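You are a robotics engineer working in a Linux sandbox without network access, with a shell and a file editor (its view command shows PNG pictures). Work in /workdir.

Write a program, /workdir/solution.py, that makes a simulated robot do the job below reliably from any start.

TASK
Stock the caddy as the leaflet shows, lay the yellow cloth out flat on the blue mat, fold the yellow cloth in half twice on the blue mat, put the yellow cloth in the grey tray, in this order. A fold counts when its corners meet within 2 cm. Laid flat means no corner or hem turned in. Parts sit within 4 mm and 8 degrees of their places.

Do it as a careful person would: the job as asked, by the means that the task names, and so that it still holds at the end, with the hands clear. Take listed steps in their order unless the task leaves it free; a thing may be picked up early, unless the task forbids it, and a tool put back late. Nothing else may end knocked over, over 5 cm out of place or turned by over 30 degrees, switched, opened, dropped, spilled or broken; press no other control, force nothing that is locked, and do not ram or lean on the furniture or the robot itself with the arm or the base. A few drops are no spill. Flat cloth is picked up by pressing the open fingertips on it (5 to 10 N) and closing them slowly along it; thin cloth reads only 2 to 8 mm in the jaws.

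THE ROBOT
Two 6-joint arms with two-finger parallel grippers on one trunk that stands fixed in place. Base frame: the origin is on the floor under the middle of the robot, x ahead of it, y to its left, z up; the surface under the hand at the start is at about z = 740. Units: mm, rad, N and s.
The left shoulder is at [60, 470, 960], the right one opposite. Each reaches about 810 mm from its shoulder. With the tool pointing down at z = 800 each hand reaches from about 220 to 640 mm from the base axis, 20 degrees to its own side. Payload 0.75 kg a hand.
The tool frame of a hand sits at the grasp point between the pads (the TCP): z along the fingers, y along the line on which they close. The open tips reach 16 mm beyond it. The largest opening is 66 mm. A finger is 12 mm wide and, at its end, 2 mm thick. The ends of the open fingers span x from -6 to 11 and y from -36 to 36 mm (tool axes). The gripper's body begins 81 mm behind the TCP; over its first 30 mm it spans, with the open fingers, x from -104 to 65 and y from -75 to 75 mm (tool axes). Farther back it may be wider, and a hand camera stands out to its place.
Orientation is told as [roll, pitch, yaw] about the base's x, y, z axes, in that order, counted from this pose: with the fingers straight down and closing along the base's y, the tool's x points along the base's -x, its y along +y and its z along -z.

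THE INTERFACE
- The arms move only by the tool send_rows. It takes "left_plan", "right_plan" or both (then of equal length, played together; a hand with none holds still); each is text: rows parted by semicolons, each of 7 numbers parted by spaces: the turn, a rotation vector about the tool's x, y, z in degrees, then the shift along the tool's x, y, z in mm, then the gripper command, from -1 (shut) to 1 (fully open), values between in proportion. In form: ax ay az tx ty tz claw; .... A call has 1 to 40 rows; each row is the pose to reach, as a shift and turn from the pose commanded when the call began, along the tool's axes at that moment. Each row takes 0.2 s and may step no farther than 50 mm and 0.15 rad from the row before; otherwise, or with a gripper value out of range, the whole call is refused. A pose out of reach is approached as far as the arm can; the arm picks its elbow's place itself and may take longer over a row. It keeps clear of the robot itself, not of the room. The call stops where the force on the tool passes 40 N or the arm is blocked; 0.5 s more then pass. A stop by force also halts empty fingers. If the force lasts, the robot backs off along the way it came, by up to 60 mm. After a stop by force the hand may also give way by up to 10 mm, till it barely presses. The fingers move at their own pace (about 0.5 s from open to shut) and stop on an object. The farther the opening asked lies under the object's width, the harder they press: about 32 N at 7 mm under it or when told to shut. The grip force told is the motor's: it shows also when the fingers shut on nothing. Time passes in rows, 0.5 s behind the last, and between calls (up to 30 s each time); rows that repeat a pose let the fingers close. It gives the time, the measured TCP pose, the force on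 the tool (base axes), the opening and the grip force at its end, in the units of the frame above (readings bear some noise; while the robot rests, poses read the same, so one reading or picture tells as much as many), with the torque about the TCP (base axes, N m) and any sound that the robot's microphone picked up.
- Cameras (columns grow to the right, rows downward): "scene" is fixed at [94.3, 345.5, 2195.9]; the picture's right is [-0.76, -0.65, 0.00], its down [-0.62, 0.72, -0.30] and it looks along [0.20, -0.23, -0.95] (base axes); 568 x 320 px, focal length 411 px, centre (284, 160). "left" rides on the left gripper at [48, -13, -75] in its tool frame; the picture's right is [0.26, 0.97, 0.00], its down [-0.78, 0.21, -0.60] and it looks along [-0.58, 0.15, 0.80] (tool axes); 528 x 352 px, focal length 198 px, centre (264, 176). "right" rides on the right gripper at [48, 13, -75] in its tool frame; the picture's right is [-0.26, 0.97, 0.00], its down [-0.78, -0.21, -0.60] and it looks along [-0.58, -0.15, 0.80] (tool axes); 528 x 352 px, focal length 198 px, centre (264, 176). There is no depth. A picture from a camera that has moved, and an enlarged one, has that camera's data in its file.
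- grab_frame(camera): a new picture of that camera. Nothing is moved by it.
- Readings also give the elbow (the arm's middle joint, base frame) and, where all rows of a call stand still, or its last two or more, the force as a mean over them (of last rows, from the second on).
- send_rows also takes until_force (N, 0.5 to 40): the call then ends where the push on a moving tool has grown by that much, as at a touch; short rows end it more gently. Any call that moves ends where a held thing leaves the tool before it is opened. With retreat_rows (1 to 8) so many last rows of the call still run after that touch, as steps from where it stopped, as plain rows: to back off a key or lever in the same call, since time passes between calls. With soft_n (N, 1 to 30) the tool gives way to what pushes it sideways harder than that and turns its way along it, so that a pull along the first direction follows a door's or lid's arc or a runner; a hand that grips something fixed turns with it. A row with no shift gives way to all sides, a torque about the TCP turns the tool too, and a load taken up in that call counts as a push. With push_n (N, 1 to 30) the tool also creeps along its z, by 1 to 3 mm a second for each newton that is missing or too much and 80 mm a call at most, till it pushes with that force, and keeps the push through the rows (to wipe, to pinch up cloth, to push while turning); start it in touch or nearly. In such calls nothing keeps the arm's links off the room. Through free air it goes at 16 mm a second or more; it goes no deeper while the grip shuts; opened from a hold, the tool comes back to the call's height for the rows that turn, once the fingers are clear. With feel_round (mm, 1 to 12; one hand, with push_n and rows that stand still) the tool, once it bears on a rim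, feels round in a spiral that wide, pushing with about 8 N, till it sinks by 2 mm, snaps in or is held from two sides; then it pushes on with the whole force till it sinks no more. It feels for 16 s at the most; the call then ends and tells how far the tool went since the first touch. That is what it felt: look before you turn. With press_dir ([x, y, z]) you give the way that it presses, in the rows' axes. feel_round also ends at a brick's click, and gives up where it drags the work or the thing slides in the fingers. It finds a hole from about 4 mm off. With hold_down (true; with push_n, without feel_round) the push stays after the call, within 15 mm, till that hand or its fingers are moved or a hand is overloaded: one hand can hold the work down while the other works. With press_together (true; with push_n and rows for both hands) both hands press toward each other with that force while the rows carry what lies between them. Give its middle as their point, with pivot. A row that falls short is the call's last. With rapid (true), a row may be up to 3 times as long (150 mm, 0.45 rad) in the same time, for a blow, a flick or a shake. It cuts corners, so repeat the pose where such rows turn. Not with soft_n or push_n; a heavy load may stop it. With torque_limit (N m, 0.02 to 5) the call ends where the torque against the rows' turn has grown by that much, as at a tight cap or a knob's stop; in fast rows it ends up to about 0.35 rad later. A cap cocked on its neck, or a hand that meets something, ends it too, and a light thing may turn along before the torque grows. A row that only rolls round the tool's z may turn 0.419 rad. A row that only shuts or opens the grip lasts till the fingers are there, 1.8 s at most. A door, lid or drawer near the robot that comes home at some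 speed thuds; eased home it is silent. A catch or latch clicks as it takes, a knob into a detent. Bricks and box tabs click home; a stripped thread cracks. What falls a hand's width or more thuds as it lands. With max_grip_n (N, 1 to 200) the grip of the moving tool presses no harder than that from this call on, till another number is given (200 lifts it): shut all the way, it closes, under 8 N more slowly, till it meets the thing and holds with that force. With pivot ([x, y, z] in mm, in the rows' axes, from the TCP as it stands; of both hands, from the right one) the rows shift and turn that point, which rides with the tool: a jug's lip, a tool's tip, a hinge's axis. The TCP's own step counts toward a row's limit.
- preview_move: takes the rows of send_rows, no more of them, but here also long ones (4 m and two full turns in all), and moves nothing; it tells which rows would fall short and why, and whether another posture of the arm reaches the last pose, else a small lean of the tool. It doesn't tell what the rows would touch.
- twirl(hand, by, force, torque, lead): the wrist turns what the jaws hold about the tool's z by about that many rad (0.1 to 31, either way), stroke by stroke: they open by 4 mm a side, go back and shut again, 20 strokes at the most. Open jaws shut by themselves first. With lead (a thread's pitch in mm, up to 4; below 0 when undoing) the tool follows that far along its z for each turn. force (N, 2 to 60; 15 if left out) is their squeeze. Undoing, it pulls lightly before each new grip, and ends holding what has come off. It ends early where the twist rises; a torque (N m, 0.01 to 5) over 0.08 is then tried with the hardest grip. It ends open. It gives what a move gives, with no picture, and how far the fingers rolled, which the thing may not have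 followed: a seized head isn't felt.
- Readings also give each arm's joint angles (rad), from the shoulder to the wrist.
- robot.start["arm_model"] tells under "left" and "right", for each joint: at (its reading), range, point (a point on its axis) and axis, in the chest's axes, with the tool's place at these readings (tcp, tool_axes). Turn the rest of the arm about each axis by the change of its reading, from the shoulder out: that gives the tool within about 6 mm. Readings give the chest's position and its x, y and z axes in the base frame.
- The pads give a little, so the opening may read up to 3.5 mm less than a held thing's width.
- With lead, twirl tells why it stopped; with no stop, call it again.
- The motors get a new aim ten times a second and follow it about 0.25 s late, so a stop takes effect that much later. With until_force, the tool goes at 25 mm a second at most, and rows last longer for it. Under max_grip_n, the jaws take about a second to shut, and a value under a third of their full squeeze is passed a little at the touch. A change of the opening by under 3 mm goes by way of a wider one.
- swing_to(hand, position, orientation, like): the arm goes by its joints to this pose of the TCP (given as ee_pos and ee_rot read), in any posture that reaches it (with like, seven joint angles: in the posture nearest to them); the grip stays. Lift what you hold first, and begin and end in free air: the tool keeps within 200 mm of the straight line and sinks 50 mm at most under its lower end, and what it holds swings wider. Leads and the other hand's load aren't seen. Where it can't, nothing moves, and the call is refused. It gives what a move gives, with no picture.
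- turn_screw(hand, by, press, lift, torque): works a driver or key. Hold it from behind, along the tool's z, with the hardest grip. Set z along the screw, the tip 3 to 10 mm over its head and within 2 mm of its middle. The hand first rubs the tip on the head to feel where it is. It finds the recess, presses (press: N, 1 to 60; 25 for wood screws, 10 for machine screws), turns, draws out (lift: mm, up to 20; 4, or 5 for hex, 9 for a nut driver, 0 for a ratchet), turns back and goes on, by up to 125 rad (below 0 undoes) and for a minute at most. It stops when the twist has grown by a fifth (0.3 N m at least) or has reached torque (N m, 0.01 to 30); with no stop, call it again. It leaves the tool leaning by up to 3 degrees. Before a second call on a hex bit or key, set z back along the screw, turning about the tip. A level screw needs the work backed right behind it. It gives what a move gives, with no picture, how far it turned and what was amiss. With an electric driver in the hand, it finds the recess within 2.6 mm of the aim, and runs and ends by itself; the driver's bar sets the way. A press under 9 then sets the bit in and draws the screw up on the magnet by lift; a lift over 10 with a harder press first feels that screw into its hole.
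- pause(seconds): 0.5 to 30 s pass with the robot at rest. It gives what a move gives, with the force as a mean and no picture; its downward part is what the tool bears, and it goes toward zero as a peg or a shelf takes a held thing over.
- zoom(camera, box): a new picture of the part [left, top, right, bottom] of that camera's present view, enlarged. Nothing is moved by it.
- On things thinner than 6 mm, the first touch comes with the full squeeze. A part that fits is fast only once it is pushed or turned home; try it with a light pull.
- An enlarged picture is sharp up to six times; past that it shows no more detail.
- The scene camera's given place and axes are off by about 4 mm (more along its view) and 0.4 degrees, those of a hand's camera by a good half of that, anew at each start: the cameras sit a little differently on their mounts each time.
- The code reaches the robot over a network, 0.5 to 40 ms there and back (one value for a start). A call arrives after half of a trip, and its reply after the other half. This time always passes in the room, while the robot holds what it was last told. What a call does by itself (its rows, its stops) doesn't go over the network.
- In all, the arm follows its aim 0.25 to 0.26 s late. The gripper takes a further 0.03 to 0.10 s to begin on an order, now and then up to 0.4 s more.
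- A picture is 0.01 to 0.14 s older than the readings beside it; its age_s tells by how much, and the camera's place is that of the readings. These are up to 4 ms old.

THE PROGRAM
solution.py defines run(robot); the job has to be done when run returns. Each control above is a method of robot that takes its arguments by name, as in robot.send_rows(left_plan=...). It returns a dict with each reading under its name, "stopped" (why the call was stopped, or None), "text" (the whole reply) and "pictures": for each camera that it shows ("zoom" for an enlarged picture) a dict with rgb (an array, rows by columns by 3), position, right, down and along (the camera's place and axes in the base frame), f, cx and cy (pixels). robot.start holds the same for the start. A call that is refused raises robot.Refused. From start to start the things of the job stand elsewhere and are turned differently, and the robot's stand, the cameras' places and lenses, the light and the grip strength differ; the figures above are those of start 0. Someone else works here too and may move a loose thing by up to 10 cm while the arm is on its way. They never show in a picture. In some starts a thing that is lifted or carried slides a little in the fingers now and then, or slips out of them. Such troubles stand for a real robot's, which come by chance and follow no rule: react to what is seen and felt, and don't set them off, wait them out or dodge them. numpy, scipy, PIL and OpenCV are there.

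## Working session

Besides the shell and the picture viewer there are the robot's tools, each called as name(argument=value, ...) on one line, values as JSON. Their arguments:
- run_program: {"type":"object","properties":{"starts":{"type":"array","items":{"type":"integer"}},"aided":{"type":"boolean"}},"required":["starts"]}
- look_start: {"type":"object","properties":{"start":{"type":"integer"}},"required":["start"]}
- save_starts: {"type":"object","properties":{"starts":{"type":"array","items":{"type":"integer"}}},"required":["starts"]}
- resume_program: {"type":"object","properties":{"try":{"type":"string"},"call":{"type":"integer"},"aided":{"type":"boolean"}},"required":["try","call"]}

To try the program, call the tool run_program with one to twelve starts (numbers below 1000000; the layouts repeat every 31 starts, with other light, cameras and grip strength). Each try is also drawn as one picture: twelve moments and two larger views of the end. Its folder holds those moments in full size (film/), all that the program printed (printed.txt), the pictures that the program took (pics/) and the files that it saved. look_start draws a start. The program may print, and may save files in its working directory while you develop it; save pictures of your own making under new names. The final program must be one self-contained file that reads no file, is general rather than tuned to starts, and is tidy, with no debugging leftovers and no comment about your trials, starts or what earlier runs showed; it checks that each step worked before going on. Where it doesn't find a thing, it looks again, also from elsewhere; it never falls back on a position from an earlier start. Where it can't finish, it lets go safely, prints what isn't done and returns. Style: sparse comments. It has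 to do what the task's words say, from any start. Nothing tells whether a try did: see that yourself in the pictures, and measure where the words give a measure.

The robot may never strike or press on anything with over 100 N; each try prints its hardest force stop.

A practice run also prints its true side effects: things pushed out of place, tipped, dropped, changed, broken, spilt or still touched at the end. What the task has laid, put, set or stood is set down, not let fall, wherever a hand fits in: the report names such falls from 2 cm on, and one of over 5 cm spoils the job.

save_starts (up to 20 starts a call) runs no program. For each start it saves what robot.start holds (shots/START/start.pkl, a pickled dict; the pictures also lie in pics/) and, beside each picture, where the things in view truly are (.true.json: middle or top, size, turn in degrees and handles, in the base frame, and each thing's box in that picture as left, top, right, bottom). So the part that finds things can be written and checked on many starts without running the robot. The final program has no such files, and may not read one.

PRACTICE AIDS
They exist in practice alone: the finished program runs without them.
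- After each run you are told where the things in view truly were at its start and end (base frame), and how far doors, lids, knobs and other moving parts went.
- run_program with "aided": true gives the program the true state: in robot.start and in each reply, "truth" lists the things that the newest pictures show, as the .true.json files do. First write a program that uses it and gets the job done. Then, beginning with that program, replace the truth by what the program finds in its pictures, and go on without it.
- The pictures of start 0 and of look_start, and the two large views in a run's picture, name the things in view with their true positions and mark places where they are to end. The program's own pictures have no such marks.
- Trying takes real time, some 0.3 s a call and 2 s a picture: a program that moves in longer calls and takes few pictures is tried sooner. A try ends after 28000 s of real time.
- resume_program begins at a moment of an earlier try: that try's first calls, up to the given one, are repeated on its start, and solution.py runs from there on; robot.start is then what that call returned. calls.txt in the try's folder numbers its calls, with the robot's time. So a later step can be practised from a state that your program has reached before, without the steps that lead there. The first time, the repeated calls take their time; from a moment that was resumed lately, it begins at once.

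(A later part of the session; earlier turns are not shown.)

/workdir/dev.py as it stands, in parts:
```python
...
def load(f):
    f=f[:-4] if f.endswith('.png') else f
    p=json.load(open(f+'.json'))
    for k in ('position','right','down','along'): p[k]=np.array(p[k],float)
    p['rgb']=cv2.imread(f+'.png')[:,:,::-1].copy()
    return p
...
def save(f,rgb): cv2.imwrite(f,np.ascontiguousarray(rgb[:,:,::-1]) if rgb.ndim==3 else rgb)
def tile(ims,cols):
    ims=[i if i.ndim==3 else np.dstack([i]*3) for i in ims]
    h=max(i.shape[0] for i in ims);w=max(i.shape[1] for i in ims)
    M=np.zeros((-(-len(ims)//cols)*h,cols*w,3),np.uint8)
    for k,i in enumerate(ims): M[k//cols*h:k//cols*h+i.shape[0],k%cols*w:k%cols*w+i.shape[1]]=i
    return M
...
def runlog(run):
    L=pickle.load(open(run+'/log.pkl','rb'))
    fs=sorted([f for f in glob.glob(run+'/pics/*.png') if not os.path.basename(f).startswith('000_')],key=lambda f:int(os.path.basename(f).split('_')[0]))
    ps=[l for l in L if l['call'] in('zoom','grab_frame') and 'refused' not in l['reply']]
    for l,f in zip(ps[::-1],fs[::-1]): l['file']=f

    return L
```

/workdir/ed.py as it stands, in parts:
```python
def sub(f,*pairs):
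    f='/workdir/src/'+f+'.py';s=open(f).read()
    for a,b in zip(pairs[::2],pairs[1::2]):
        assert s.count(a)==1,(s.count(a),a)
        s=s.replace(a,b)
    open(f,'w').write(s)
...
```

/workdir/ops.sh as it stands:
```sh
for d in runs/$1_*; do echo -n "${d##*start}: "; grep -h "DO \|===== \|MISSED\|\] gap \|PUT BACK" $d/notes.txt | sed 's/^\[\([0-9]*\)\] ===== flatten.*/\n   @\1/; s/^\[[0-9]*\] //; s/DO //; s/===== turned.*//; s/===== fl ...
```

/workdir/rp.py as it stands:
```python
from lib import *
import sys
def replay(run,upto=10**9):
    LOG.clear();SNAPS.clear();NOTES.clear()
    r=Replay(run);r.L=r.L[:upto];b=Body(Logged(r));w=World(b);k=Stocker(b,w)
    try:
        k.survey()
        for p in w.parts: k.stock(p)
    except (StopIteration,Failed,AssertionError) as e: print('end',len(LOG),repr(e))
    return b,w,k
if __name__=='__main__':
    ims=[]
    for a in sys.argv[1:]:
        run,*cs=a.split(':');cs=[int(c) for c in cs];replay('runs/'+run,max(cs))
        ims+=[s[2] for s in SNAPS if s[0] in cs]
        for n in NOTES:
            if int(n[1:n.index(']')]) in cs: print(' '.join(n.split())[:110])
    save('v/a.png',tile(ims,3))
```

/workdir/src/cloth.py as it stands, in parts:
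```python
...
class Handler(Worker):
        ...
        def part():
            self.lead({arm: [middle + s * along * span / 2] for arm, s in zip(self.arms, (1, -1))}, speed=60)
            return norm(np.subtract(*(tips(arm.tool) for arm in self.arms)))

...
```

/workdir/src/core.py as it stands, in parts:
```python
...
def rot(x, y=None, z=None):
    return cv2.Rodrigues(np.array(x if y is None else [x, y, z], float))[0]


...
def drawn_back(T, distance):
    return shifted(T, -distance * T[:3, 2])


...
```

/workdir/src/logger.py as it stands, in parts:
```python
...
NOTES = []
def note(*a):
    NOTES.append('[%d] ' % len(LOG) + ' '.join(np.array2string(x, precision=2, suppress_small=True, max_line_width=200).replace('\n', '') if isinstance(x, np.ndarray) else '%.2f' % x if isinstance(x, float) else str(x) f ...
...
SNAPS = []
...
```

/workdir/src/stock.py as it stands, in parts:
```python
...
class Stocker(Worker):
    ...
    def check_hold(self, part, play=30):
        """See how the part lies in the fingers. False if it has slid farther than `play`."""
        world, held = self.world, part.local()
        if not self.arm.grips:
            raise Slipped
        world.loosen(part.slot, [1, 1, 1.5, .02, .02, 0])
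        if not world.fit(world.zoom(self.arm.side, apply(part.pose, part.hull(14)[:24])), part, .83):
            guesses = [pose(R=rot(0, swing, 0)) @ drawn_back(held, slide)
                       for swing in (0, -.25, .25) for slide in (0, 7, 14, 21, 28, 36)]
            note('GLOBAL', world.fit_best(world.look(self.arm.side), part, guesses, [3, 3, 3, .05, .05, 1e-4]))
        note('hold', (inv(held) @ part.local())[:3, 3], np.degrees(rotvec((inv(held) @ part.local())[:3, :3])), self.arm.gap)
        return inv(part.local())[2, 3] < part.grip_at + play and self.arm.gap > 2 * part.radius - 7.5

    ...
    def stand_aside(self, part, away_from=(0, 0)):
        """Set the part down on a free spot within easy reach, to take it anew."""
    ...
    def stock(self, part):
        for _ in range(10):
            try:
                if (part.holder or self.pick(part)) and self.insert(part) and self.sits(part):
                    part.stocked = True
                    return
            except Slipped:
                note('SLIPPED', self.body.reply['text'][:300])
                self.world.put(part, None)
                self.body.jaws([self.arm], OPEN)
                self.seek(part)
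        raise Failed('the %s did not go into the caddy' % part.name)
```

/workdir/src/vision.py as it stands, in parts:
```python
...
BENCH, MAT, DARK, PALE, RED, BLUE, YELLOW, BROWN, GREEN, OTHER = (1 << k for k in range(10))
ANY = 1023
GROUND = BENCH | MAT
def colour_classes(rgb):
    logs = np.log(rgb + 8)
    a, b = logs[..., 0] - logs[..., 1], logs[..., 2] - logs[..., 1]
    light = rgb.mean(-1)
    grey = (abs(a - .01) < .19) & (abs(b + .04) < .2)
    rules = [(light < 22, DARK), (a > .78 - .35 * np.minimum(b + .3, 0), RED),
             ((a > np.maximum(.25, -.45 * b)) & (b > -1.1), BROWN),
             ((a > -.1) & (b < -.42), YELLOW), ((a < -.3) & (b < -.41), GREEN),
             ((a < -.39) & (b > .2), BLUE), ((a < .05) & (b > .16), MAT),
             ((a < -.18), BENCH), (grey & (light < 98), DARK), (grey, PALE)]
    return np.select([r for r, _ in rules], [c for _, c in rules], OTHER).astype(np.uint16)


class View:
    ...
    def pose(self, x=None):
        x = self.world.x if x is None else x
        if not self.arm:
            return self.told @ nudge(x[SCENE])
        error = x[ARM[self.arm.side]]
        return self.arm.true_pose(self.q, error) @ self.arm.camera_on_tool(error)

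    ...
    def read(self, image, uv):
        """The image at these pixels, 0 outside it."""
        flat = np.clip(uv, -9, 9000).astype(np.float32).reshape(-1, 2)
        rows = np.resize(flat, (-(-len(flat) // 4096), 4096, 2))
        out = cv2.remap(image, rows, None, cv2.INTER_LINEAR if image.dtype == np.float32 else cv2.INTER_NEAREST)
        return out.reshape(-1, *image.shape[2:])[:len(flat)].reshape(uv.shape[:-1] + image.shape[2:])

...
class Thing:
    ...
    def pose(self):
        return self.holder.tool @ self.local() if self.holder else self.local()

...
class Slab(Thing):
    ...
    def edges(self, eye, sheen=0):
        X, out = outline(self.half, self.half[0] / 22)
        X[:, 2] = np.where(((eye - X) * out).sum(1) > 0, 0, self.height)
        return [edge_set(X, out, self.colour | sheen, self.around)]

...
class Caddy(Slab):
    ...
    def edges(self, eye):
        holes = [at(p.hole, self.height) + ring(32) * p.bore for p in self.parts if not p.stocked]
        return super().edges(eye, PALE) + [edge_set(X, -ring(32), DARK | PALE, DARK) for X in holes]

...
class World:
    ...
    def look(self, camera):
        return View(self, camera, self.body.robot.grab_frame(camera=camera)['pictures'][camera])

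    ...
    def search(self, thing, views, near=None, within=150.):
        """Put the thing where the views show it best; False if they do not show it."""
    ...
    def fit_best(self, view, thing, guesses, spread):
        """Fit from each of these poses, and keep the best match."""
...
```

View /workdir/v/a.png

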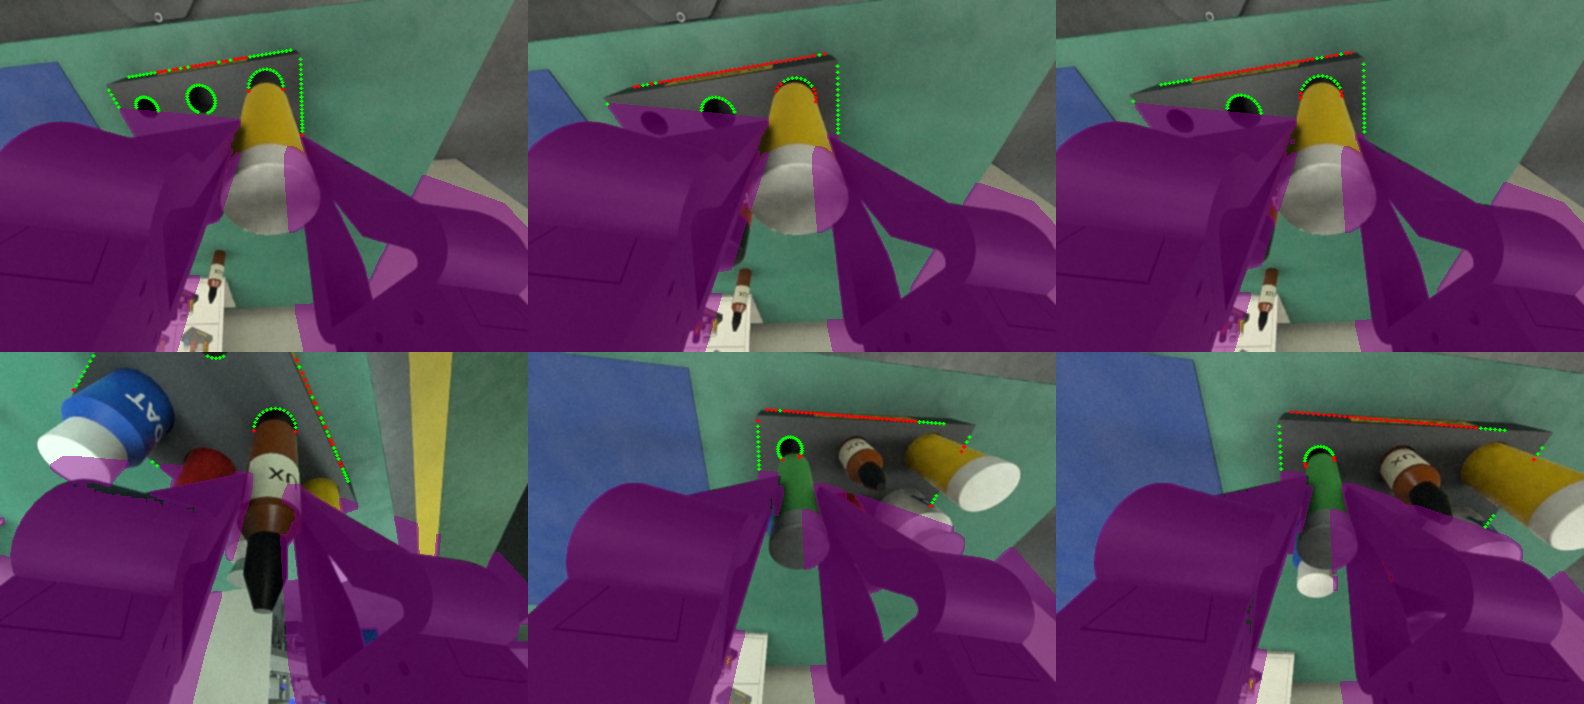

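```bash
cd /workdir && python3 - <<'E'
from ed import *
sub('vision','''        return super().edges(eye, PALE) + [''','''        return super().edges(eye, ANY & ~GROUND) + [''')
E
cat ed.py | head -20; python3 rp.py 112_start224:115:118 | cut -c1-100; python3 - <<'E'
from dev import *
L=runlog('runs/112_start224')
ims=[]
for c,box in ((118,(60,30,330,130)),(221,(200,40,510,130)),(152,(230,0,400,170))):
    p=load(L[c-1]['file'])['rgb'][box[1]:box[3],box[0]:box[2]]
    ims.append(cv2.resize(np.uint8(np.clip(p*1.6,0,255)),None,fx=2.5,fy=2.5,interpolation=cv2.INTER_CUBIC))
save('v/a.png',tile(ims,2))
E
```

```text
def sub(f,*pairs):
    f='/workdir/src/'+f+'.py';s=open(f).read()
    for a,b in zip(pairs[::2],pairs[1::2]):
        assert s.count(a)==1,(s.count(a),a)
        s=s.replace(a,b)
    open(f,'w').write(s)
def redef(f,name,new):
    """replace the def/class that begins with `name` (with its indent)"""
    f='/workdir/src/'+f+'.py';L=open(f).read().split('\n')
    k=[i for i,l in enumerate(L) if l.startswith(name)];assert len(k)==1,(name,k)
    i=k[0];ind=len(name)-len(name.lstrip());j=i+1
    while j<len(L) and (not L[j].strip() or len(L[j])-len(L[j].lstrip())>ind): j+=1
    while not L[j-1].strip(): j-=1
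    L[i:j]=new.strip('\n').split('\n') if new else []
    open(f,'w').write('\n'.join(L))
end 118 StopIteration()
[115] fit caddy left 129 / 132 rms 0.26 y 0.64 d [-0.62 0.27 -0.02 0.15 -0.01 0.04]
[118] fit caddy left 67 / 88 rms 0.25 y 0.57 d [-0.13 -0.2 -0.02 0.13 -0.03 0.17]
```

View /workdir/v/a.png

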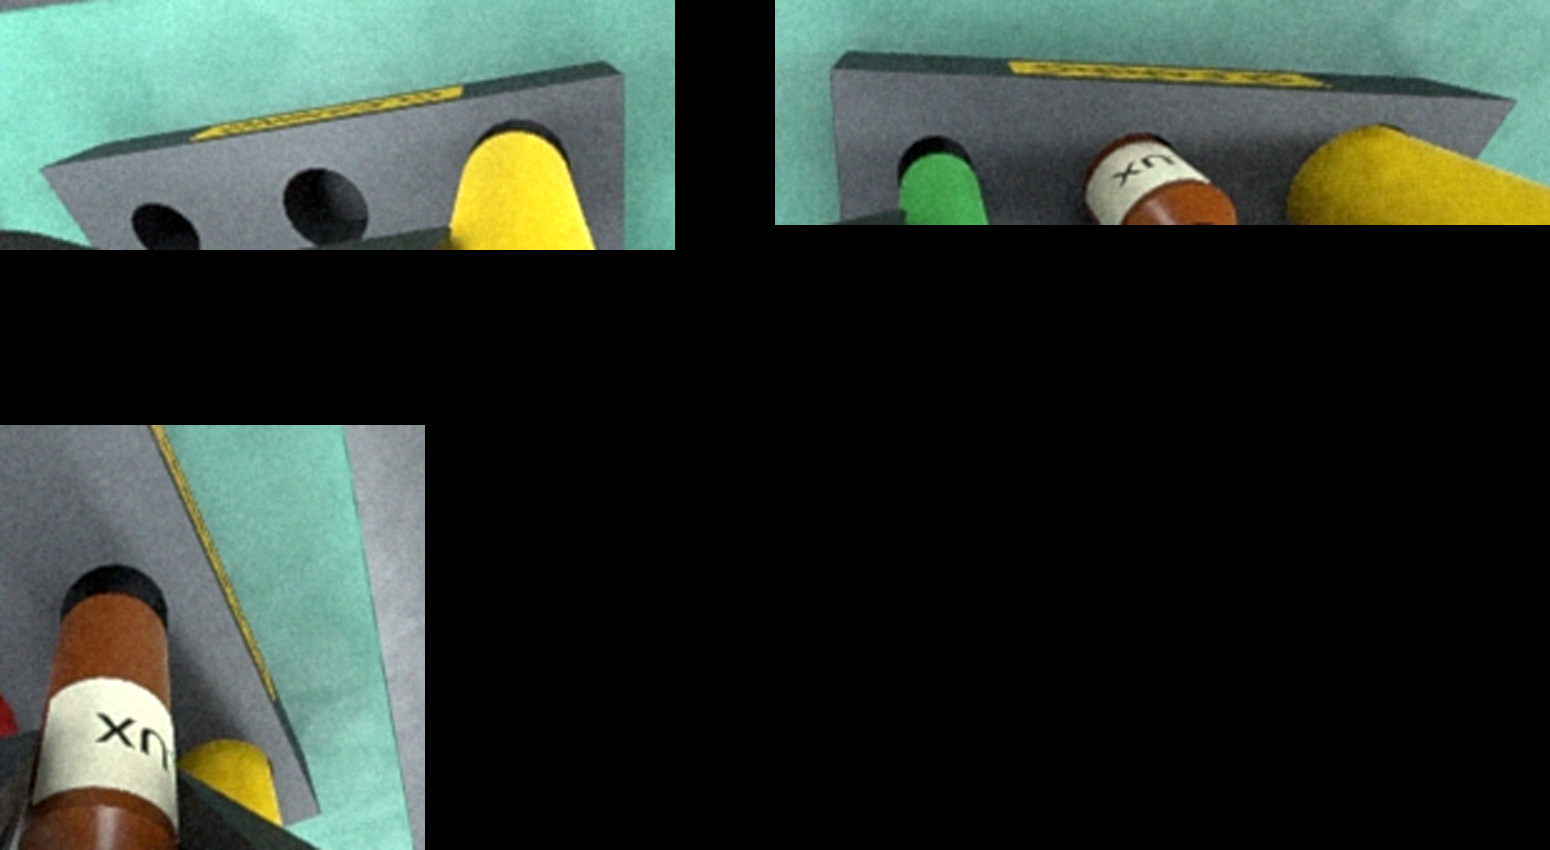

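```bash
cd /workdir && cat > cr.py <<'E'
# caddy match rates in replays
from rp import *
import multiprocessing as mp,io,contextlib
def one(r):
    with contextlib.redirect_stdout(io.StringIO()):
        try: replay(r,260)
        except Exception as e: pass
    v=[(int(m[1])/int(m[2])) for n in NOTES for m in [re.search(r'fit caddy left (\d+) / (\d+)',n)] if m and int(n[1:n.index(']')])>22]
    return '%s n%d min %.2f mean %.2f'%(r.split('start')[1],len(v),min(v),np.mean(v))
if __name__=='__main__':
    cv2.setNumThreads(1)
    print('; '.join(mp.Pool(6).map(one,sorted(glob.glob('runs/112_*'))[::2]+['runs/112_start224'])))
E
nproc; time OMP_NUM_THREADS=1 OPENBLAS_NUM_THREADS=1 python3 cr.py; python3 - <<'E'
from ed import *
sub('vision','''             ((a < -.18), BENCH), (grey & (light < 98), DARK)''','''             ((a < -.18) & (light < 42), DARK), ((a < -.18), BENCH), (grey & (light < 98), DARK)''')
E
time OMP_NUM_THREADS=1 OPENBLAS_NUM_THREADS=1 python3 cr.py
```

```text
2
217 n17 min 0.82 mean 0.93; 219 n16 min 0.76 mean 0.90; 221 n15 min 0.84 mean 0.94; 223 n18 min 0.82 mean 0.94; 225 n17 min 0.67 mean 0.93; 227 n18 min 0.70 mean 0.93; 224 n11 min 0.76 mean 0.93
217 n17 min 0.82 mean 0.93; 219 n18 min 0.75 mean 0.90; 221 n15 min 0.85 mean 0.94; 223 n18 min 0.83 mean 0.94; 225 n17 min 0.87 mean 0.94; 227 n18 min 0.74 mean 0.94; 224 n11 min 0.88 mean 0.94
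real	1m8.460s
user	2m0.310s
sys	0m1.514s

real	1m3.190s
user	1m55.591s
sys	0m1.198s
```

```bash
cd /workdir && grep -n "== \|best\|fit alc\|GLOBAL\|hold\|closed\|lower\|sits\|SLIP" runs/112_start218/notes.txt | cut -c1-130 | sed -n '4,60p'
```

```text
22:[20] fit alcohol dispenser scene 92 / 95 rms 0.30 y 0.92 d [ 0.06 -0.03  0.02  0.01 -0.    0.  ]
23:[20] fit alcohol dispenser left 73 / 97 rms 0.39 y 0.77 d [-0.1   0.03 -0.02  0.01 -0.   -0.  ]
24:[20] fit alcohol dispenser left 90 / 102 rms 0.36 y 0.40 d [ 0.2   0.02 -0.01  0.   -0.   -0.  ]
25:[20] fit alcohol dispenser left 0 / 30 rms 0 y 0.00 d [0. 0. 0. 0. 0. 0.]
26:[20] fit alcohol dispenser scene 93 / 95 rms 0.32 y 0.55 d [-0.08 -0.06  0.    0.   -0.01 -0.  ]
64:[20] == alcohol dispenser 30.80
65:[20] best alcohol dispenser -9.56
66:[24] fit alcohol dispenser left 88 / 92 rms 0.49 y 1.44 d [-1.44 -0.89  0.11 -0.    0.02  0.  ]
69:[29] closed 50.60
70:[31] fit alcohol dispenser left 16 / 23 rms 0.29 y 0.69 d [-0.33  0.56  0.39  0.43  0.96 -0.  ]
71:[32] fit alcohol dispenser left 20 / 25 rms 0.53 y 0.53 d [-0.58  0.55  0.53  0.43  1.08 -0.  ]
72:[32] fit alcohol dispenser left 19 / 25 rms 0.22 y 2.44 d [-0.22  0.59  6.82  0.45  1.12 -0.  ]
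73:[32] fit alcohol dispenser left 20 / 25 rms 0.24 y 4.63 d [ 0.09  0.56 13.13  0.43  1.2   0.  ]
74:[32] fit alcohol dispenser left 4 / 22 rms 0.39 y 0.31 d [-0.44  0.45  0.22 -0.42 -0.44  0.  ]
75:[32] fit alcohol dispenser left 51 / 73 rms 0.33 y 1.41 d [-2.18 -2.76  1.37  1.4  -0.59 -0.  ]
76:[32] fit alcohol dispenser left 34 / 69 rms 0.43 y 3.65 d [-5.83  5.66  1.9   6.33  0.68 -0.  ]
77:[32] fit alcohol dispenser left 23 / 72 rms 0.64 y 3.10 d [ 5.72 -2.02 -0.17 -0.86 -6.4  -0.  ]
78:[32] fit alcohol dispenser left 63 / 73 rms 0.63 y 4.32 d [ 7.22  1.22  7.04  1.11 -7.49 -0.  ]
79:[32] fit alcohol dispenser left 11 / 51 rms 0.80 y 2.42 d [ 3.41 -0.91  6.08 -0.33 -1.43 -0.  ]
80:[32] fit alcohol dispenser left 27 / 75 rms 0.45 y 2.81 d [ 4.46 -3.97  2.42 -4.96 -0.87  0.  ]
81:[32] fit alcohol dispenser left 34 / 74 rms 0.57 y 3.62 d [ 4.11 -7.14  1.26 -6.34 -1.15 -0.  ]
82:[32] fit alcohol dispenser left 56 / 72 rms 0.34 y 4.12 d [ 9.45 -3.36  1.19 -2.56 -5.67 -0.  ]
83:[32] fit alcohol dispenser left 21 / 22 rms 1.24 y 1.64 d [ 2.07 -0.92 -1.54 -0.42  3.75 -0.  ]
84:[32] fit alcohol dispenser left 21 / 22 rms 1.27 y 2.20 d [ 2.39 -0.93  4.37 -0.48  3.76 -0.  ]
85:[32] fit alcohol dispenser left 19 / 22 rms 1.11 y 3.96 d [ 2.83 -0.96 10.25 -0.56  3.71  0.  ]
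86:[32] fit alcohol dispenser left 8 / 39 rms 0.75 y 1.75 d [-2.31  0.7   2.54  2.93  1.86 -0.  ]
87:[32] fit alcohol dispenser left 6 / 24 rms 0.71 y 0.82 d [-0.93  0.83  0.83 -1.37 -1.2   0.  ]
88:[32] fit alcohol dispenser left 6 / 31 rms 0.67 y 1.30 d [-1.91  0.85  1.14 -1.39 -2.49  0.  ]
89:[32] GLOBAL 0.95
90:[32] hold [18.01 -1.23  0.64] [ -0.69 -10.55  -0.08] 50.60
91:[32] best alcohol dispenser 15.00
92:[34] fit alcohol dispenser left 18 / 20 rms 2.38 y 0.24 d [ 0.04 -0.13 -0.04 -0.31 -0.12  0.  ]
93:[34] hold [ 0.04 -0.12 -0.04] [-0.31 -0.12 -0.01] 50.60
95:[36] lower 46.00 [ 0.64  0.67 44.62] [ 0.22 -0.15] [2.2 0.1 0.2] [ 0.48  1.    1.   -1.   -1.    0.02]
96:[37] fit alcohol dispenser left 18 / 20 rms 2.40 y 0.22 d [ 0.11 -0.33  0.02 -0.21 -0.09  0.  ]
97:[37] hold [ 0.11 -0.33  0.03] [-0.21 -0.09 -0.01] 50.60
99:[39] lower 39.00 [-0.94 -0.87 38.11] [-0.11  0.24] [ 1.6 -0.6  0.6] [ 0.61  1.    1.   -1.   -1.    1.  ]
100:[40] lower 35.00 [-0.58 -0.83 36.  ] [-0.    0.22] [-5.2  1.4 -0.4] [ 1.    1.   -0.61 -0.35 -1.   -0.35]
101:[41] lower 31.50 [ 2.03 -0.4  32.79] [-0.46  0.09] [-2.9  0.4 -0.4] [ 1.    1.   -0.62  0.12 -1.   -1.  ]
102:[42] lower 21.00 [ 0.91  1.74 25.28] [-0.12  0.01] [0.1 0.8 9.3] [ 0.85  1.    1.    0.17 -1.   -0.5 ]
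103:[43] lower 21.00 [ 1.12  1.89 25.08] [-0.13 -0.23] [ 2.8 -0.5  6.2] [-0.15  0.05  0.74 -0.16 -0.08 -0.3 ]
104:[44] lower 21.00 [ 1.12  1.92 24.98] [-0.04 -0.35] [ 4.9 -0.5  2.8] [ 0.76 -0.93  1.   -0.13 -0.68  0.45]
105:[45] lower 53.00 [ 1.03  1.51 52.78] [ 0.01 -0.17] [ 0.2  0.5 -4.7] [-0.36 -1.   -1.   -0.83  1.    0.75]
106:[45] best alcohol dispenser 15.00
107:[48] fit alcohol dispenser left 18 / 20 rms 1.08 y 0.69 d [-0.84 -1.46 -0.25 -0.85  0.74 -0.  ]
108:[48] fit alcohol dispenser left 18 / 20 rms 1.07 y 2.18 d [-0.6  -1.34  5.91 -0.78  0.8  -0.  ]
109:[48] fit alcohol dispenser left 17 / 20 rms 0.99 y 4.26 d [-0.27 -1.22 12.02 -0.72  0.82 -0.  ]
110:[48] fit alcohol dispenser left 3 / 24 rms 0.24 y 1.43 d [-1.01  2.94  0.97 -2.42  0.98 -0.  ]
111:[48] fit alcohol dispenser left 18 / 23 rms 0.45 y 1.58 d [-3.33  0.86  1.85  0.66 -2.1   0.  ]
112:[48] fit alcohol dispenser left 15 / 70 rms 0.78 y 1.64 d [-2.18 -2.11  3.53  0.34 -0.18 -0.  ]
113:[48] fit alcohol dispenser left 62 / 70 rms 0.43 y 4.91 d [-5.44 -6.98 10.15 -3.16  2.44  0.  ]
114:[48] fit alcohol dispenser left 68 / 72 rms 0.57 y 8.83 d [ -8.4  -13.21  17.68  -7.81   4.72   0.  ]
115:[48] fit alcohol dispenser left 51 / 68 rms 0.19 y 1.22 d [-2.43 -2.39  0.16  0.55 -0.84  0.  ]
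116:[48] fit alcohol dispenser left 51 / 70 rms 0.17 y 1.26 d [-2.55 -2.49  0.11  0.55 -0.76  0.  ]
117:[48] fit alcohol dispenser left 19 / 25 rms 0.88 y 2.16 d [-2.15  1.3  -2.17  1.69  4.91  0.  ]
118:[48] fit alcohol dispenser left 17 / 25 rms 0.83 y 1.71 d [ 1.71 -1.2   3.6   0.04  2.58  0.  ]
119:[48] fit alcohol dispenser left 17 / 25 rms 0.84 y 3.64 d [ 4.37 -1.52  9.39  0.05  0.63 -0.  ]
```

```bash
cd /workdir && python3 - <<'E'
from rp import *
replay('runs/112_start218',34)
S=[s for s in SNAPS if s[0] in (31,32)]
save('v/a.png',tile([S[0][2],S[1][2],S[5][2]],3))
print([n for n in NOTES if n.startswith('[31')])
E
grep -h "hold\|GLOBAL" runs/1[01]*/notes.txt | grep -c hold;  grep -h GLOBAL -A1 runs/09[01]*/notes.txt runs/1[01]*/notes.txt | grep -v "^--" | paste - - | cut -c1-110 | sed 's/  */ /g' | head -60
```

```text
end 34 StopIteration()
['[31] fit alcohol dispenser left 16 / 23 rms 0.29 y 0.69 d [-0.32  0.56  0.38  0.42  0.96 -0.  ]']
1160
[61] GLOBAL 0.90	[61] hold [ 0.27 2.88 -38.25] [ 1.92 -0.28 -0. ] 40.50
[34] GLOBAL 0.95	[34] hold [ 2.32 -12.26 -44.69] [-4.09 3.4 0. ] 40.30
[32] GLOBAL 0.96	[32] hold [ -4.79 0.27 -25.36] [0.21 0.01 0. ] 51.50
[32] GLOBAL 0.67	[32] hold [-11.34 -0.23 -0.62] [ 1.43 7.7 -0.28] 48.60
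[36] GLOBAL 0.75	[36] hold [ 5.25 -0.99 2.35] [-1.16 -4.84 0. ] 48.60
[59] GLOBAL 0.95	[59] hold [-0.5 -0.92 0.13] [ 0.59 0.63 -0. ] 41.20
[106] GLOBAL 1.00	[106] hold [ -0.74 -0.77 -23.72] [-0.85 0.48 0. ] 36.50
[64] GLOBAL 0.89	[64] hold [-0.21 -0.02 1.1 ] [-0.46 -0.43 -0. ] 40.80
[32] GLOBAL 1.00	[32] hold [ 1.15 -1.28 0.29] [-0.97 -0.63 -0. ] 50.00
[36] GLOBAL 1.00	[36] hold [-3.25 2.56 -0.29] [ 1.6 2.33 -0. ] 50.00
[154] GLOBAL 0.78	[154] hold [12.28 -8.62 3.85] [ -6.68 -10.57 0.07] 25.70
[165] GLOBAL 0.89	[165] hold [-4.08 2.98 -0.92] [-1.08 -0.66 -0.03] 25.70
[64] GLOBAL 0.88	[64] hold [ 0.16 0.08 -1.45] [0.32 0.36 0. ] 41.00
[62] GLOBAL 0.95	[62] hold [ 0.93 1.8 -19.67] [ 0.4 -1.07 0. ] 41.00
[79] GLOBAL 0.99	[79] hold [ -2.59 -0.29 -25.08] [-0.72 0.39 -0. ] 41.00
[96] GLOBAL 0.98	[96] hold [ 3.02 2.08 -22.99] [ 1.38 -0.86 0. ] 42.10
[113] GLOBAL 0.93	[113] hold [ -2.27 -0.44 -21.01] [-0.9 0.57 -0. ] 41.00
[35] GLOBAL 0.85	[35] hold [ 0.06 0.01 -0.16] [-0.03 -0.08 0. ] 49.60
[91] GLOBAL 1.00	[91] hold [ -0.24 -0.87 -25.63] [-0.54 0.44 0. ] 36.50
[32] GLOBAL 1.00	[32] hold [ -2.09 -0.09 -26.36] [ 0.31 0.37 -0. ] 50.90
[32] GLOBAL 0.96	[32] hold [ -4.14 -0.07 -23.48] [-0.14 -0. 0. ] 50.90
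[63] GLOBAL 0.95	[63] hold [ 0.43 1.35 -24.13] [ 0.57 0.97 -0. ] 40.70
[32] GLOBAL 0.95	[32] hold [18.01 -1.23 0.64] [ -0.69 -10.55 -0.08] 50.60
[48] GLOBAL 0.90	[48] hold [-0.84 -1.46 -0.25] [-0.85 0.74 -0. ] 50.60
[52] GLOBAL 0.92	[52] hold [-22.56 -6.59 -0.4 ] [-3.29 16.62 0.94] 50.60
[151] GLOBAL 0.89	[151] hold [12.1 -6.97 4.24] [ -5.84 -10.57 0.2 ] 25.70
[155] GLOBAL 0.91	[155] hold [-0.03 0.1 -1.18] [0.22 0.37 0. ] 25.70
[169] GLOBAL 0.91	[169] hold [-7.77 2.04 -0.47] [ 1.51 5.9 -0.3 ] 25.70
```

View /workdir/v/a.png

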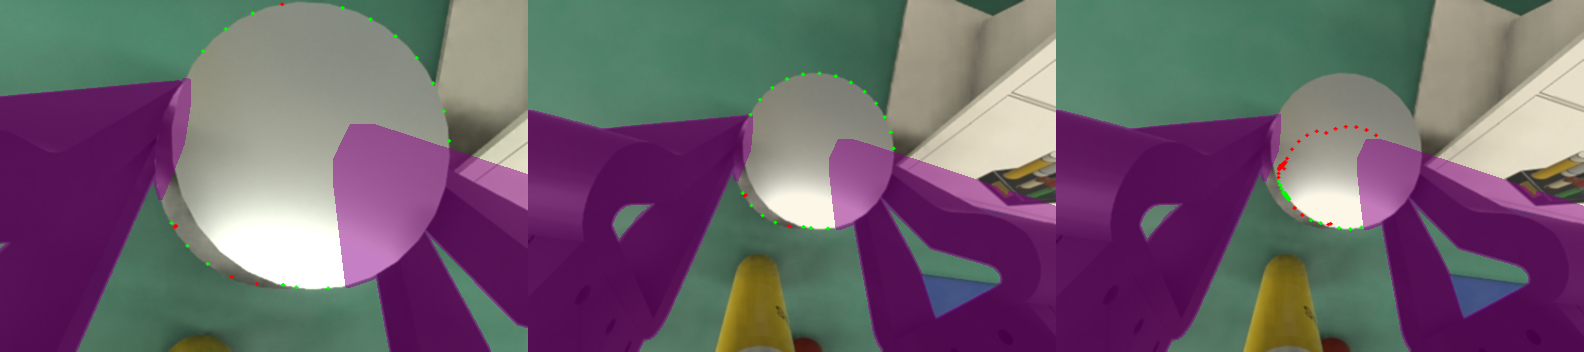

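```bash
cd /workdir && python3 - <<'E'
from ed import *
sub('stock','''            guesses = [pose(R=rot(0, swing, 0)) @ drawn_back(held, slide)
                       for swing in (0, -.25, .25) for slide in (0, 7, 14, 21, 28, 36)]
            note('GLOBAL', world.fit_best(world.look(self.arm.side), part, guesses, [3, 3, 3, .05, .05, 1e-4]))
''','''            guesses = [drawn_back(held, slide) for slide in range(0, 50, 7)]
            world.fit_best(world.look(self.arm.side), part, guesses, [3, 3, 3, .035, .035, 1e-4])
            note('GLOBAL')
''','''        for _ in range(10):
            try:
                if (part''','''        for attempt in range(12):
            try:
                if part.holder and attempt % 4 == 3:
                    self.stand_aside(part)
                if (part''')
E
tail -42 runs/112_start221/notes.txt | grep -v "steer\|unmoved\|site" | cut -c1-220; ls runs/112_start221/ runs/112_start221/film | head -60 | tr '\n' ' '
```

```text
[361] flaw 201.43 [137. 137. 139. 138.] [16.  4.  1.  4.] over 211.97 [ -64. -319.]
[361] moves [(0.03, 'tip', 0), (0.03, 'tip', 0), (0.03, 'tip', 0)] [1.0, 1.0, 1.0, 0.7]
[367] nipped [1.6] [[3.0, -5.0, 5.0]] [[-2.0, -4.0, 22.0]]
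[368] DO tip
[376] cloth [[ 427  137  749] [ 433   18  757] [ 516 -194  752] [ 428    0  743]] 0.43 779.00 area 183.39 [138 119 228 213]
[376] flaw 140.42 [ 79. 308.  33. 321.] [23. 15. 68. 68.] over 13.02 [ 24. -36.]
[376] moves [(0.09, 'chord', 340), (0.08, 'chord', 309), (0.07, 'chord', 292)] [1.0, 1.0, 1.0, 0.7]
[376] plan 0.30 [('left', [429.0, 116.0], -88, 0, 30), ('right', [518.0, -178.0], 0, 0, 30)]
[383] nipped [1.7, 1.6] [[-3.0, 1.0, 1.0], [3.0, 1.0, 3.0]] [[2.0, -2.0, 20.0], [-4.0, -3.0, 21.0]]
[384] DO chord
[391] stretch 378.00 [-1.22 -2.03 -1.27 -1.48 -0.39  0.05]
[406] cloth [[575 452 994] [545 517 761] [563 414 750] [551 518 771]] 0.14 994.00 area 109.75 [233 243 105 106]
[406] flaw 250.88 [159.  77. 186.  52.] [ 4. 26.  4.  4.] over 371.66 [205. 488.]
[406] moves [(0.04, 'tip', 0), (0.04, 'tip', 0), (0.04, 'tip', 0)] [1.0, 1.0, 1.0, 0.7]
[418] cloth [[577 446 996] [542 518 761] [565 416 746] [544 514 767]] 0.15 996.00 area 99.00 [241 248 105 102]
[418] flaw 267.00 [160. 105. 185.  26.] [10. 18. 10. 10.] over 371.76 [197. 504.]
[418] moves [(0.04, 'tip', 0), (0.04, 'tip', 0), (0.04, 'tip', 0)] [1.0, 1.0, 1.0, 0.7]
[424] nipped [7.5] [[2.0, -7.0, 1.0]] [[-3.0, -1.0, 16.0]]
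[425] DO tip
[441] cloth [[576 446 996] [548 504 743] [533 521 744] [539 502 746]] 0.18 996.00 area 66.53 [258 261  22  20]
[443] real 1603.85 cpu 86.54
runs/112_start221/: calls.txt film film.png log.pkl notes.txt pics printed.txt solution.py start.pkl top_198.png top_213.png top_234.png top_253.png top_271.png top_296.png top_302.png top_318.png top_342.png top_359.png top_376.png top_406.png top_418.png top_441.png world.pkl  runs/112_start221/film: 00_0s.png 01_31s.png 02_62s.png 03_101s.png 04_143s.png 05_179s.png 06_257s.png 07_319s.png 08_457s.png 09_651s.png 10_701s.png 11_767s.png 
```

```bash
cd /workdir && python3 - <<'E'
from lib import *
L=runlog('runs/112_start221')
for k in range(390,404):
    l=L[k];r=l['reply'];c=[t for t in r.get('truth',[]) if t['name']=='yellow cloth']
    print(k+1,l['call'],l['args'].get('camera',''),r.get('left_ee_pos'),r.get('left_finger_gap'),np.array(c[0]['own_corners']).astype(int).tolist() if c else '')
ims=[load(l['file'])['rgb'] for l in L[396:420] if 'file' in l and l['args']['camera']=='left'][:2]
f=cv2.imread('runs/112_start221/film/10_701s.png')[...,::-1];ims.append(cv2.resize(f,(528,352)))
save('v/a.png',tile(ims,3))
E
```

```text
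391 send_rows  [441.1, 194.5, 1094.9] 1.7 [[438, 209, 1076], [441, 1, 903], [431, -187, 1091], [433, 22, 905]]
392 send_rows  [437.1, 194.9, 1101.3] 1.7 [[434, 209, 1083], [446, -1, 909], [430, -188, 1099], [420, 20, 912]]
393 send_rows  [255.2, 194.7, 995.1] 1.7 [[256, 212, 977], [258, 4, 800], [252, -184, 989], [241, 25, 804]]
394 send_rows  [553.9, 198.2, 782.7] 1.7 [[548, 210, 765], [401, 2, 743], [544, -186, 774], [387, 24, 752]]
395 send_rows  [554.5, 199.1, 784.8] 55.5 [[542, 201, 782], [401, 5, 743], [563, -178, 752], [386, 27, 752]]
396 send_rows  [555.5, 198.5, 827.4] 55.6 [[552, 195, 820], [401, 5, 743], [563, -178, 752], [386, 27, 752]]
397 send_rows  [582.1, 468.4, 988.0] 55.5 [[575, 457, 992], [509, 443, 741], [610, 215, 750], [509, 466, 743]]
398 zoom scene None None [[575, 457, 992], [509, 443, 741], [610, 215, 750], [509, 466, 743]]
399 zoom scene None None [[575, 457, 992], [509, 443, 741], [610, 215, 750], [509, 466, 743]]
400 grab_frame scene None None [[575, 457, 992], [509, 443, 741], [610, 215, 750], [509, 466, 743]]
401 send_rows  [582.5, 468.4, 988.7] 55.5 [[576, 457, 993], [509, 443, 741], [610, 215, 750], [509, 466, 743]]
402 grab_frame right None None [[576, 457, 993], [509, 443, 741], [610, 215, 750], [509, 466, 743]]
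403 send_rows  [582.8, 468.2, 988.8] 55.5 [[576, 457, 993], [509, 443, 741], [610, 215, 750], [509, 466, 743]]
404 send_rows  [538.0, 591.5, 1048.7] 65.5 [[538, 574, 1055], [530, 623, 781], [567, 414, 749], [526, 644, 799]]
```

View /workdir/v/a.png

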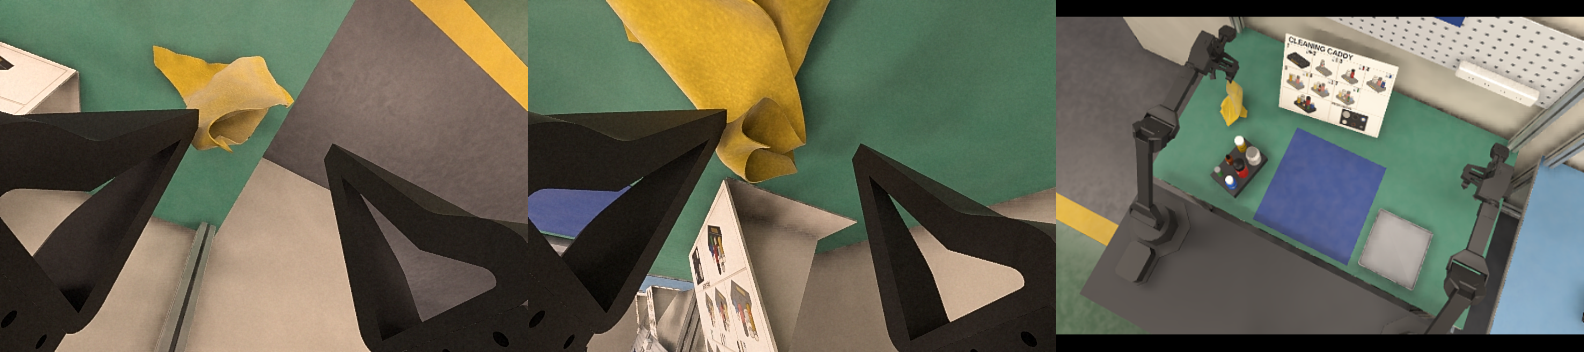

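```bash
cd /workdir && python3 - <<'E'
from lib import *
n=0;rel=0
for d in sorted(glob.glob('runs/*')):
    if int(d[5:8])<76 or not os.path.exists(d+'/log.pkl'): continue
    L=pickle.load(open(d+'/log.pkl','rb'));n+=1;seq=[]
    for k,l in enumerate(L):
        r=l['reply'];c=[t for t in r.get('truth',[]) if t['name']=='yellow cloth']
        if c and 'left_finger_gap' in r:
            if min(r['left_finger_gap'],r['right_finger_gap'])>3.2 and max(r['left_gripper_force'],r['right_gripper_force'])<3 and c[0]['top_z']>805: seq.append((k+1,int(c[0]['top_z'])))
    rel+=open(d+'/notes.txt').read().count('nipped')
    if seq and seq[-1][0]>20: print(d[5:],len(seq),seq[:7])
print(n,rel)
E
```

```text
079_start76 68 [(1, 806), (2, 806), (3, 806), (5, 806), (7, 806), (9, 806), (11, 806)]
089_start76 68 [(1, 806), (2, 806), (3, 806), (5, 806), (7, 806), (9, 806), (11, 806)]
090_start101 8 [(345, 806), (346, 809), (347, 809), (348, 809), (350, 809), (352, 809), (353, 809)]
090_start107 70 [(1, 806), (2, 806), (3, 806), (5, 806), (7, 806), (9, 806), (11, 806)]
090_start109 1 [(708, 818)]
091_start130 1 [(515, 810)]
091_start133 1 [(256, 846)]
100_start138 70 [(1, 806), (2, 806), (3, 806), (5, 806), (7, 806), (9, 806), (11, 806)]
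100_start155 1 [(231, 814)]
103_start169 68 [(1, 806), (2, 806), (3, 806), (5, 806), (7, 806), (9, 806), (11, 806)]
111_start200 69 [(1, 806), (2, 806), (3, 806), (5, 806), (7, 806), (9, 806), (11, 806)]
112_start221 21 [(396, 822), (397, 992), (401, 993), (403, 993), (404, 1055), (406, 994), (407, 811)]
145 1517
```

```bash
cd /workdir && bash ops.sh 111; bash ops.sh 112
```

```text
194:  @198 tip ch hemn hem FLAT FOLD1( 13 276 13 274 ) g3:141,288 g18:138,288 FOLD2(12 11 2 15 ) g6:149,138 TRAY( 8 10 1 12 ) g3:140,151 
195:  @199 tip hemn hemn hem s FLAT FOLD1( 7 274 9 277 ) g14:140,287 g7:140,287 PUT BACK FOLD2( 7 16 3 8 ) g16:149,137 TRAY( 8 16 4 11 ) g18:145,156 @371 tip hemn hem hemn ch ch hemn hem s hemF hem hemF hem hemF hem 
196:  @198 tip x ch x x hemn hem hemF s FLAT FOLD1( 1 275 3 278 ) g3:141,283 g2:138,283 FOLD2(14 18 1 11 ) g19:145,146 @418 tip ch hemn hem s FLAT FOLD1(279 15 266 9 ) g20:137,290 g17:132,290 FOLD2( 6 8 16 13 ) g10:147,146 TRAY(13 6 14 18 ) g16:145,150 
197:  @216 tip ch hemn hem hemF s FLAT FOLD1( 19 274 7 277 ) g21:141,286 g9:141,286 PUT BACK FOLD2(16 19 37 18 ) g22:139,152 @394 tip ch hemn hemn hem s FLAT FOLD1( 18 279 27 273 ) g9:137,283 g0:144,283 PUT BACK PUT BACK PUT BACK PUT BACK FOLD2( 22 273 60 252 ) @580 hemn hemn ch hem 
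198:  @266 tip x ch hemn hem s FLAT FOLD1( 6 274 9 276 ) g5:137,285 g14:138,285 PUT BACK FOLD2( 4 18 8 11 ) g9:143,145 TRAY( 1 14 11 4 ) g2:154,148 @480 tip ch hemn hem s FLAT FOLD1( 2 264 11 273 ) g22:142,286 g9:140,286 FOLD2( 7 14 2 12 ) g2:150,140 TRAY( 7 13 5 11 ) g5:150,154 
199:  @198 tip ch x hemn hemn hem hemF hem ch ch hemn hem hemF s FLAT FOLD1( 11 281 12 274 ) g12:138,283 g14:139,283 FOLD2( 5 9 15 8 ) g13:145,145 TRAY( 4 11 15 5 ) g12:149,146 
200:  @199 tip ch hemn hem s FLAT FOLD1( 10 276 7 272 ) g16:141,284 g7:139,284 FOLD2(11 4 13 4 ) g17:148,143 @337 tip tip ch ch hemn tip ch ch hemn tip ch hemn ch tip ch ch hemn hem 
201:  @201 tip ch ch hemn s FLAT FOLD1( 18 260 11 280 ) g17:135,283 g11:142,283 FOLD2( 4 10 6 17 ) g16:130,141 TRAY( 3 21 6 24 ) g25:139,144 @366 tip ch hemn hem s hemF s hem s FLAT FOLD1(264 17 259 8 ) g24:141,285 @522 hemn hemn s hem s hemF 
202:  @198 tip ch hemn s FLAT FOLD1( 17 274 30 279 ) g2:139,295 g30:140,295 @293 hemn hemn s hem s FLAT FOLD1( 20 280 17 268 ) g9:139,288 g18:138,288 PUT BACK FOLD2( 8 1 28 37 ) @430 tip ch tip tip ch ch hemn hem hemF hem s FLAT 
203:  @199 tip ch hemn hem s FLAT FOLD1(277 10 278 12 ) g16:138,287 g2:137,287 FOLD2(11 4 10 6 ) g8:141,142 TRAY( 7 3 12 14 ) g18:149,144 
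204:  @234 tip ch hemn hem s hemF s FLAT FOLD1( 14 277 28 277 ) g23:138,292 @369 hemn hemn ch hemn hem s hemF s FLAT FOLD1( 1 282 19 277 ) g3:139,287 g2:138,287 PUT BACK PUT BACK PUT BACK PUT BACK FOLD2( 2 269 53 241 ) @572 hemn x hemn ch hemn 
205:  @198 tip ch hemn s FLAT FOLD1(279 7 266 30 ) g14:141,290 g30:145,290 @297 hemn hem FLAT FOLD1(277 21 268 3 ) g3:136,289 g19:135,289 FOLD2(23 33 19 6 ) g32:144,158 @388 tip hemn FLAT FOLD1(283 19 265 4 ) g3:139,286 g21:137,286 FOLD2(21 29 16 6 ) g28:146,160 @482 tip ch tip ch x hemn s hem s hemF s FLAT 
217:  @254 tip ch x ch x hemn hem s FLAT FOLD1(282 8 264 30 ) g28:145,284 @411 x hemn x ch tip hemn 
218: 
219:  @241 tip ch hemn hem hemF hem s FLAT FOLD1( 85 281 3 278 ) g12:139,281 g54:138,281 @402 hemn ch tip ch 
220:  @198 tip ch hem s FLAT FOLD1(272 7 281 11 ) g13:140,285 g8:137,285 FOLD2(22 32 13 4 ) g26:141,149 @319 tip x hemn hem s FLAT FOLD1(274 36 259 20 ) g34:151,279 @427 hemn 
221:  @198 tip ch hemn hem FLAT FOLD1( 4 273 11 277 ) g9:140,285 g10:140,285 PUT BACK FOLD2( 9 16 5 5 ) g17:145,140 TRAY( 2 25 6 18 ) g24:141,153 @361 tip ch tip 
222:  @198 tip ch hemn hem hemF s FLAT FOLD1( 6 282 3 276 ) g2:139,285 g11:139,285 FOLD2( 3 10 1 6 ) g3:148,139 x TRAY( 3 10 1 6 ) TRAY(15 18 2 5 ) g14:148,152 
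223:  @198 tip ch tip ch tip tip ch ch hemn hem s hemF hem 
224: 
225:  @199 tip ch ch tip hemn hem hemF hem hemF hem hemF hem 
226:  @234 tip ch hemn hem s FLAT FOLD1(273 5 282 12 ) g8:140,283 g20:141,283 FOLD2(19 10 7 28 ) g65:143,157 @380 tip tip hemn hemn ch tip 
227:  @198 tip ch hemn hem s hemF s FLAT FOLD1(276 19 266 7 ) g14:138,290 g19:136,290 FOLD2( 6 18 15 9 ) @370 tip ch hemn s FLAT 
228:  @217 tip ch x hemn hem s FLAT FOLD1( 11 264 26 276 ) g4:139,287 g23:137,287 @340 hemn hemn s hem s hemF s FLAT 
```

```bash
cd /workdir && python3 fa.py 112 12t | sed 's/  */ /g; s/, /,/g'
```

```text
217 403 F1 -3 | tip -34,-28 Bmv 0,0 -1,-2 T-B -7,-7 > -7,-4 z 1/ 5 | tip -36,24 Bmv 3,-1 1,0 T-B -30,11 > 24,17 z 3/ 1
219 386 F1 -6 | tip -36,-35 Bmv 0,-1 10,-4 T-B -80,-9 > -84,-13 z 7/ 3 | tip -35,21 Bmv 0,0 1,-1 T-B -18,0 > -3,0 z 1/12
220 283 F1 -1 | tip -35,-27 Bmv 0,0 -3,2 T-B -11,-7 > -2,-7 z 1/13 | tip -31,20 Bmv 0,0 -2,-2 T-B -23,1 > -11,2 z 1/16
220 317 F2 T2-B2 6,3 B2-tipL -28,-33 | tip -23,28 Bmv -3,5 | go 4,9 -24,13 | T1 T2 B2 3,2 21,14 -10,8 z [ 1 4 8 19]
220 419 F1 2 | tip -53,-15 Bmv 12,0 6,-5 T-B -37,0 > -35,3 z 6/ 5 | tip -28,30 Bmv 0,0 -3,1 T-B -12,17 > -11,16 z 9/ 2
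221 296 F1 4 | tip -34,-15 Bmv 0,0 -2,-2 T-B -3,1 > -2,3 z 1/ 6 | tip -34,26 Bmv 0,0 -5,-3 T-B -19,5 > -8,7 z 1/17
221 342 F2 T2-B2 22,-1 B2-tipR -33,-28 | tip -28,22 Bmv -6,4 | go -11,-2 -10,-2 | T1 T2 B2 7,5 -7,-3 -2,-5 z [ 1 3 1 10]
221 359 tray | f2 7,5 -7,-3 -2,-5 | end 2,1 -21,-8 -15,-10
222 322 F1 0 | tip -36,-23 Bmv 0,0 -6,1 T-B -15,-5 > -5,-3 z 1/16 | tip -28,25 Bmv 0,0 0,0 T-B -5,12 > 1,3 z 1/ 1
222 362 F2 T2-B2 3,7 B2-tipL -30,-31 | tip -26,22 Bmv -2,4 | go -1,-3 -1,-6 | T1 T2 B2 1,-1 1,-7 0,-10 z [0 1 1 8]
222 402 tray | f2 1,-1 1,-7 0,-10 | end 2,0 1,-5 -12,-13
226 341 F1 -4 | tip -32,-30 Bmv 0,0 -4,-1 T-B -24,-9 > -9,-8 z 1/13 | tip -34,16 Bmv 0,0 2,-3 T-B -7,2 > -5,1 z 4/ 4
226 378 F2 T2-B2 6,10 B2-tipL -31,-29 | tip -13,32 Bmv -11,6 | go 14,17 -5,10 | T1 T2 B2 10,1 23,15 -3,6 z [2 1 1 8]
227 336 F1 2 | tip -39,-17 Bmv 0,0 -3,-2 T-B -5,0 > -5,5 z 1/ 1 | tip -34,29 Bmv 0,1 0,2 T-B 2,20 > 11,15 z 2/ 7
227 370 F2 T2-B2 17,-10 B2-tipR -30,-34 | tip -21,26 Bmv -7,-11 | go 12,-11 1,1 | T1 T2 B2 9,3 12,-12 4,4 z [ 1 1 10 6]
228 330 F1 6 | tip -31,-6 Bmv 1,0 7,4 T-B -5,17 > -3,11 z 8/ 1 | tip -29,34 Bmv 0,0 -9,1 T-B -6,22 > 14,22 z10/15
```

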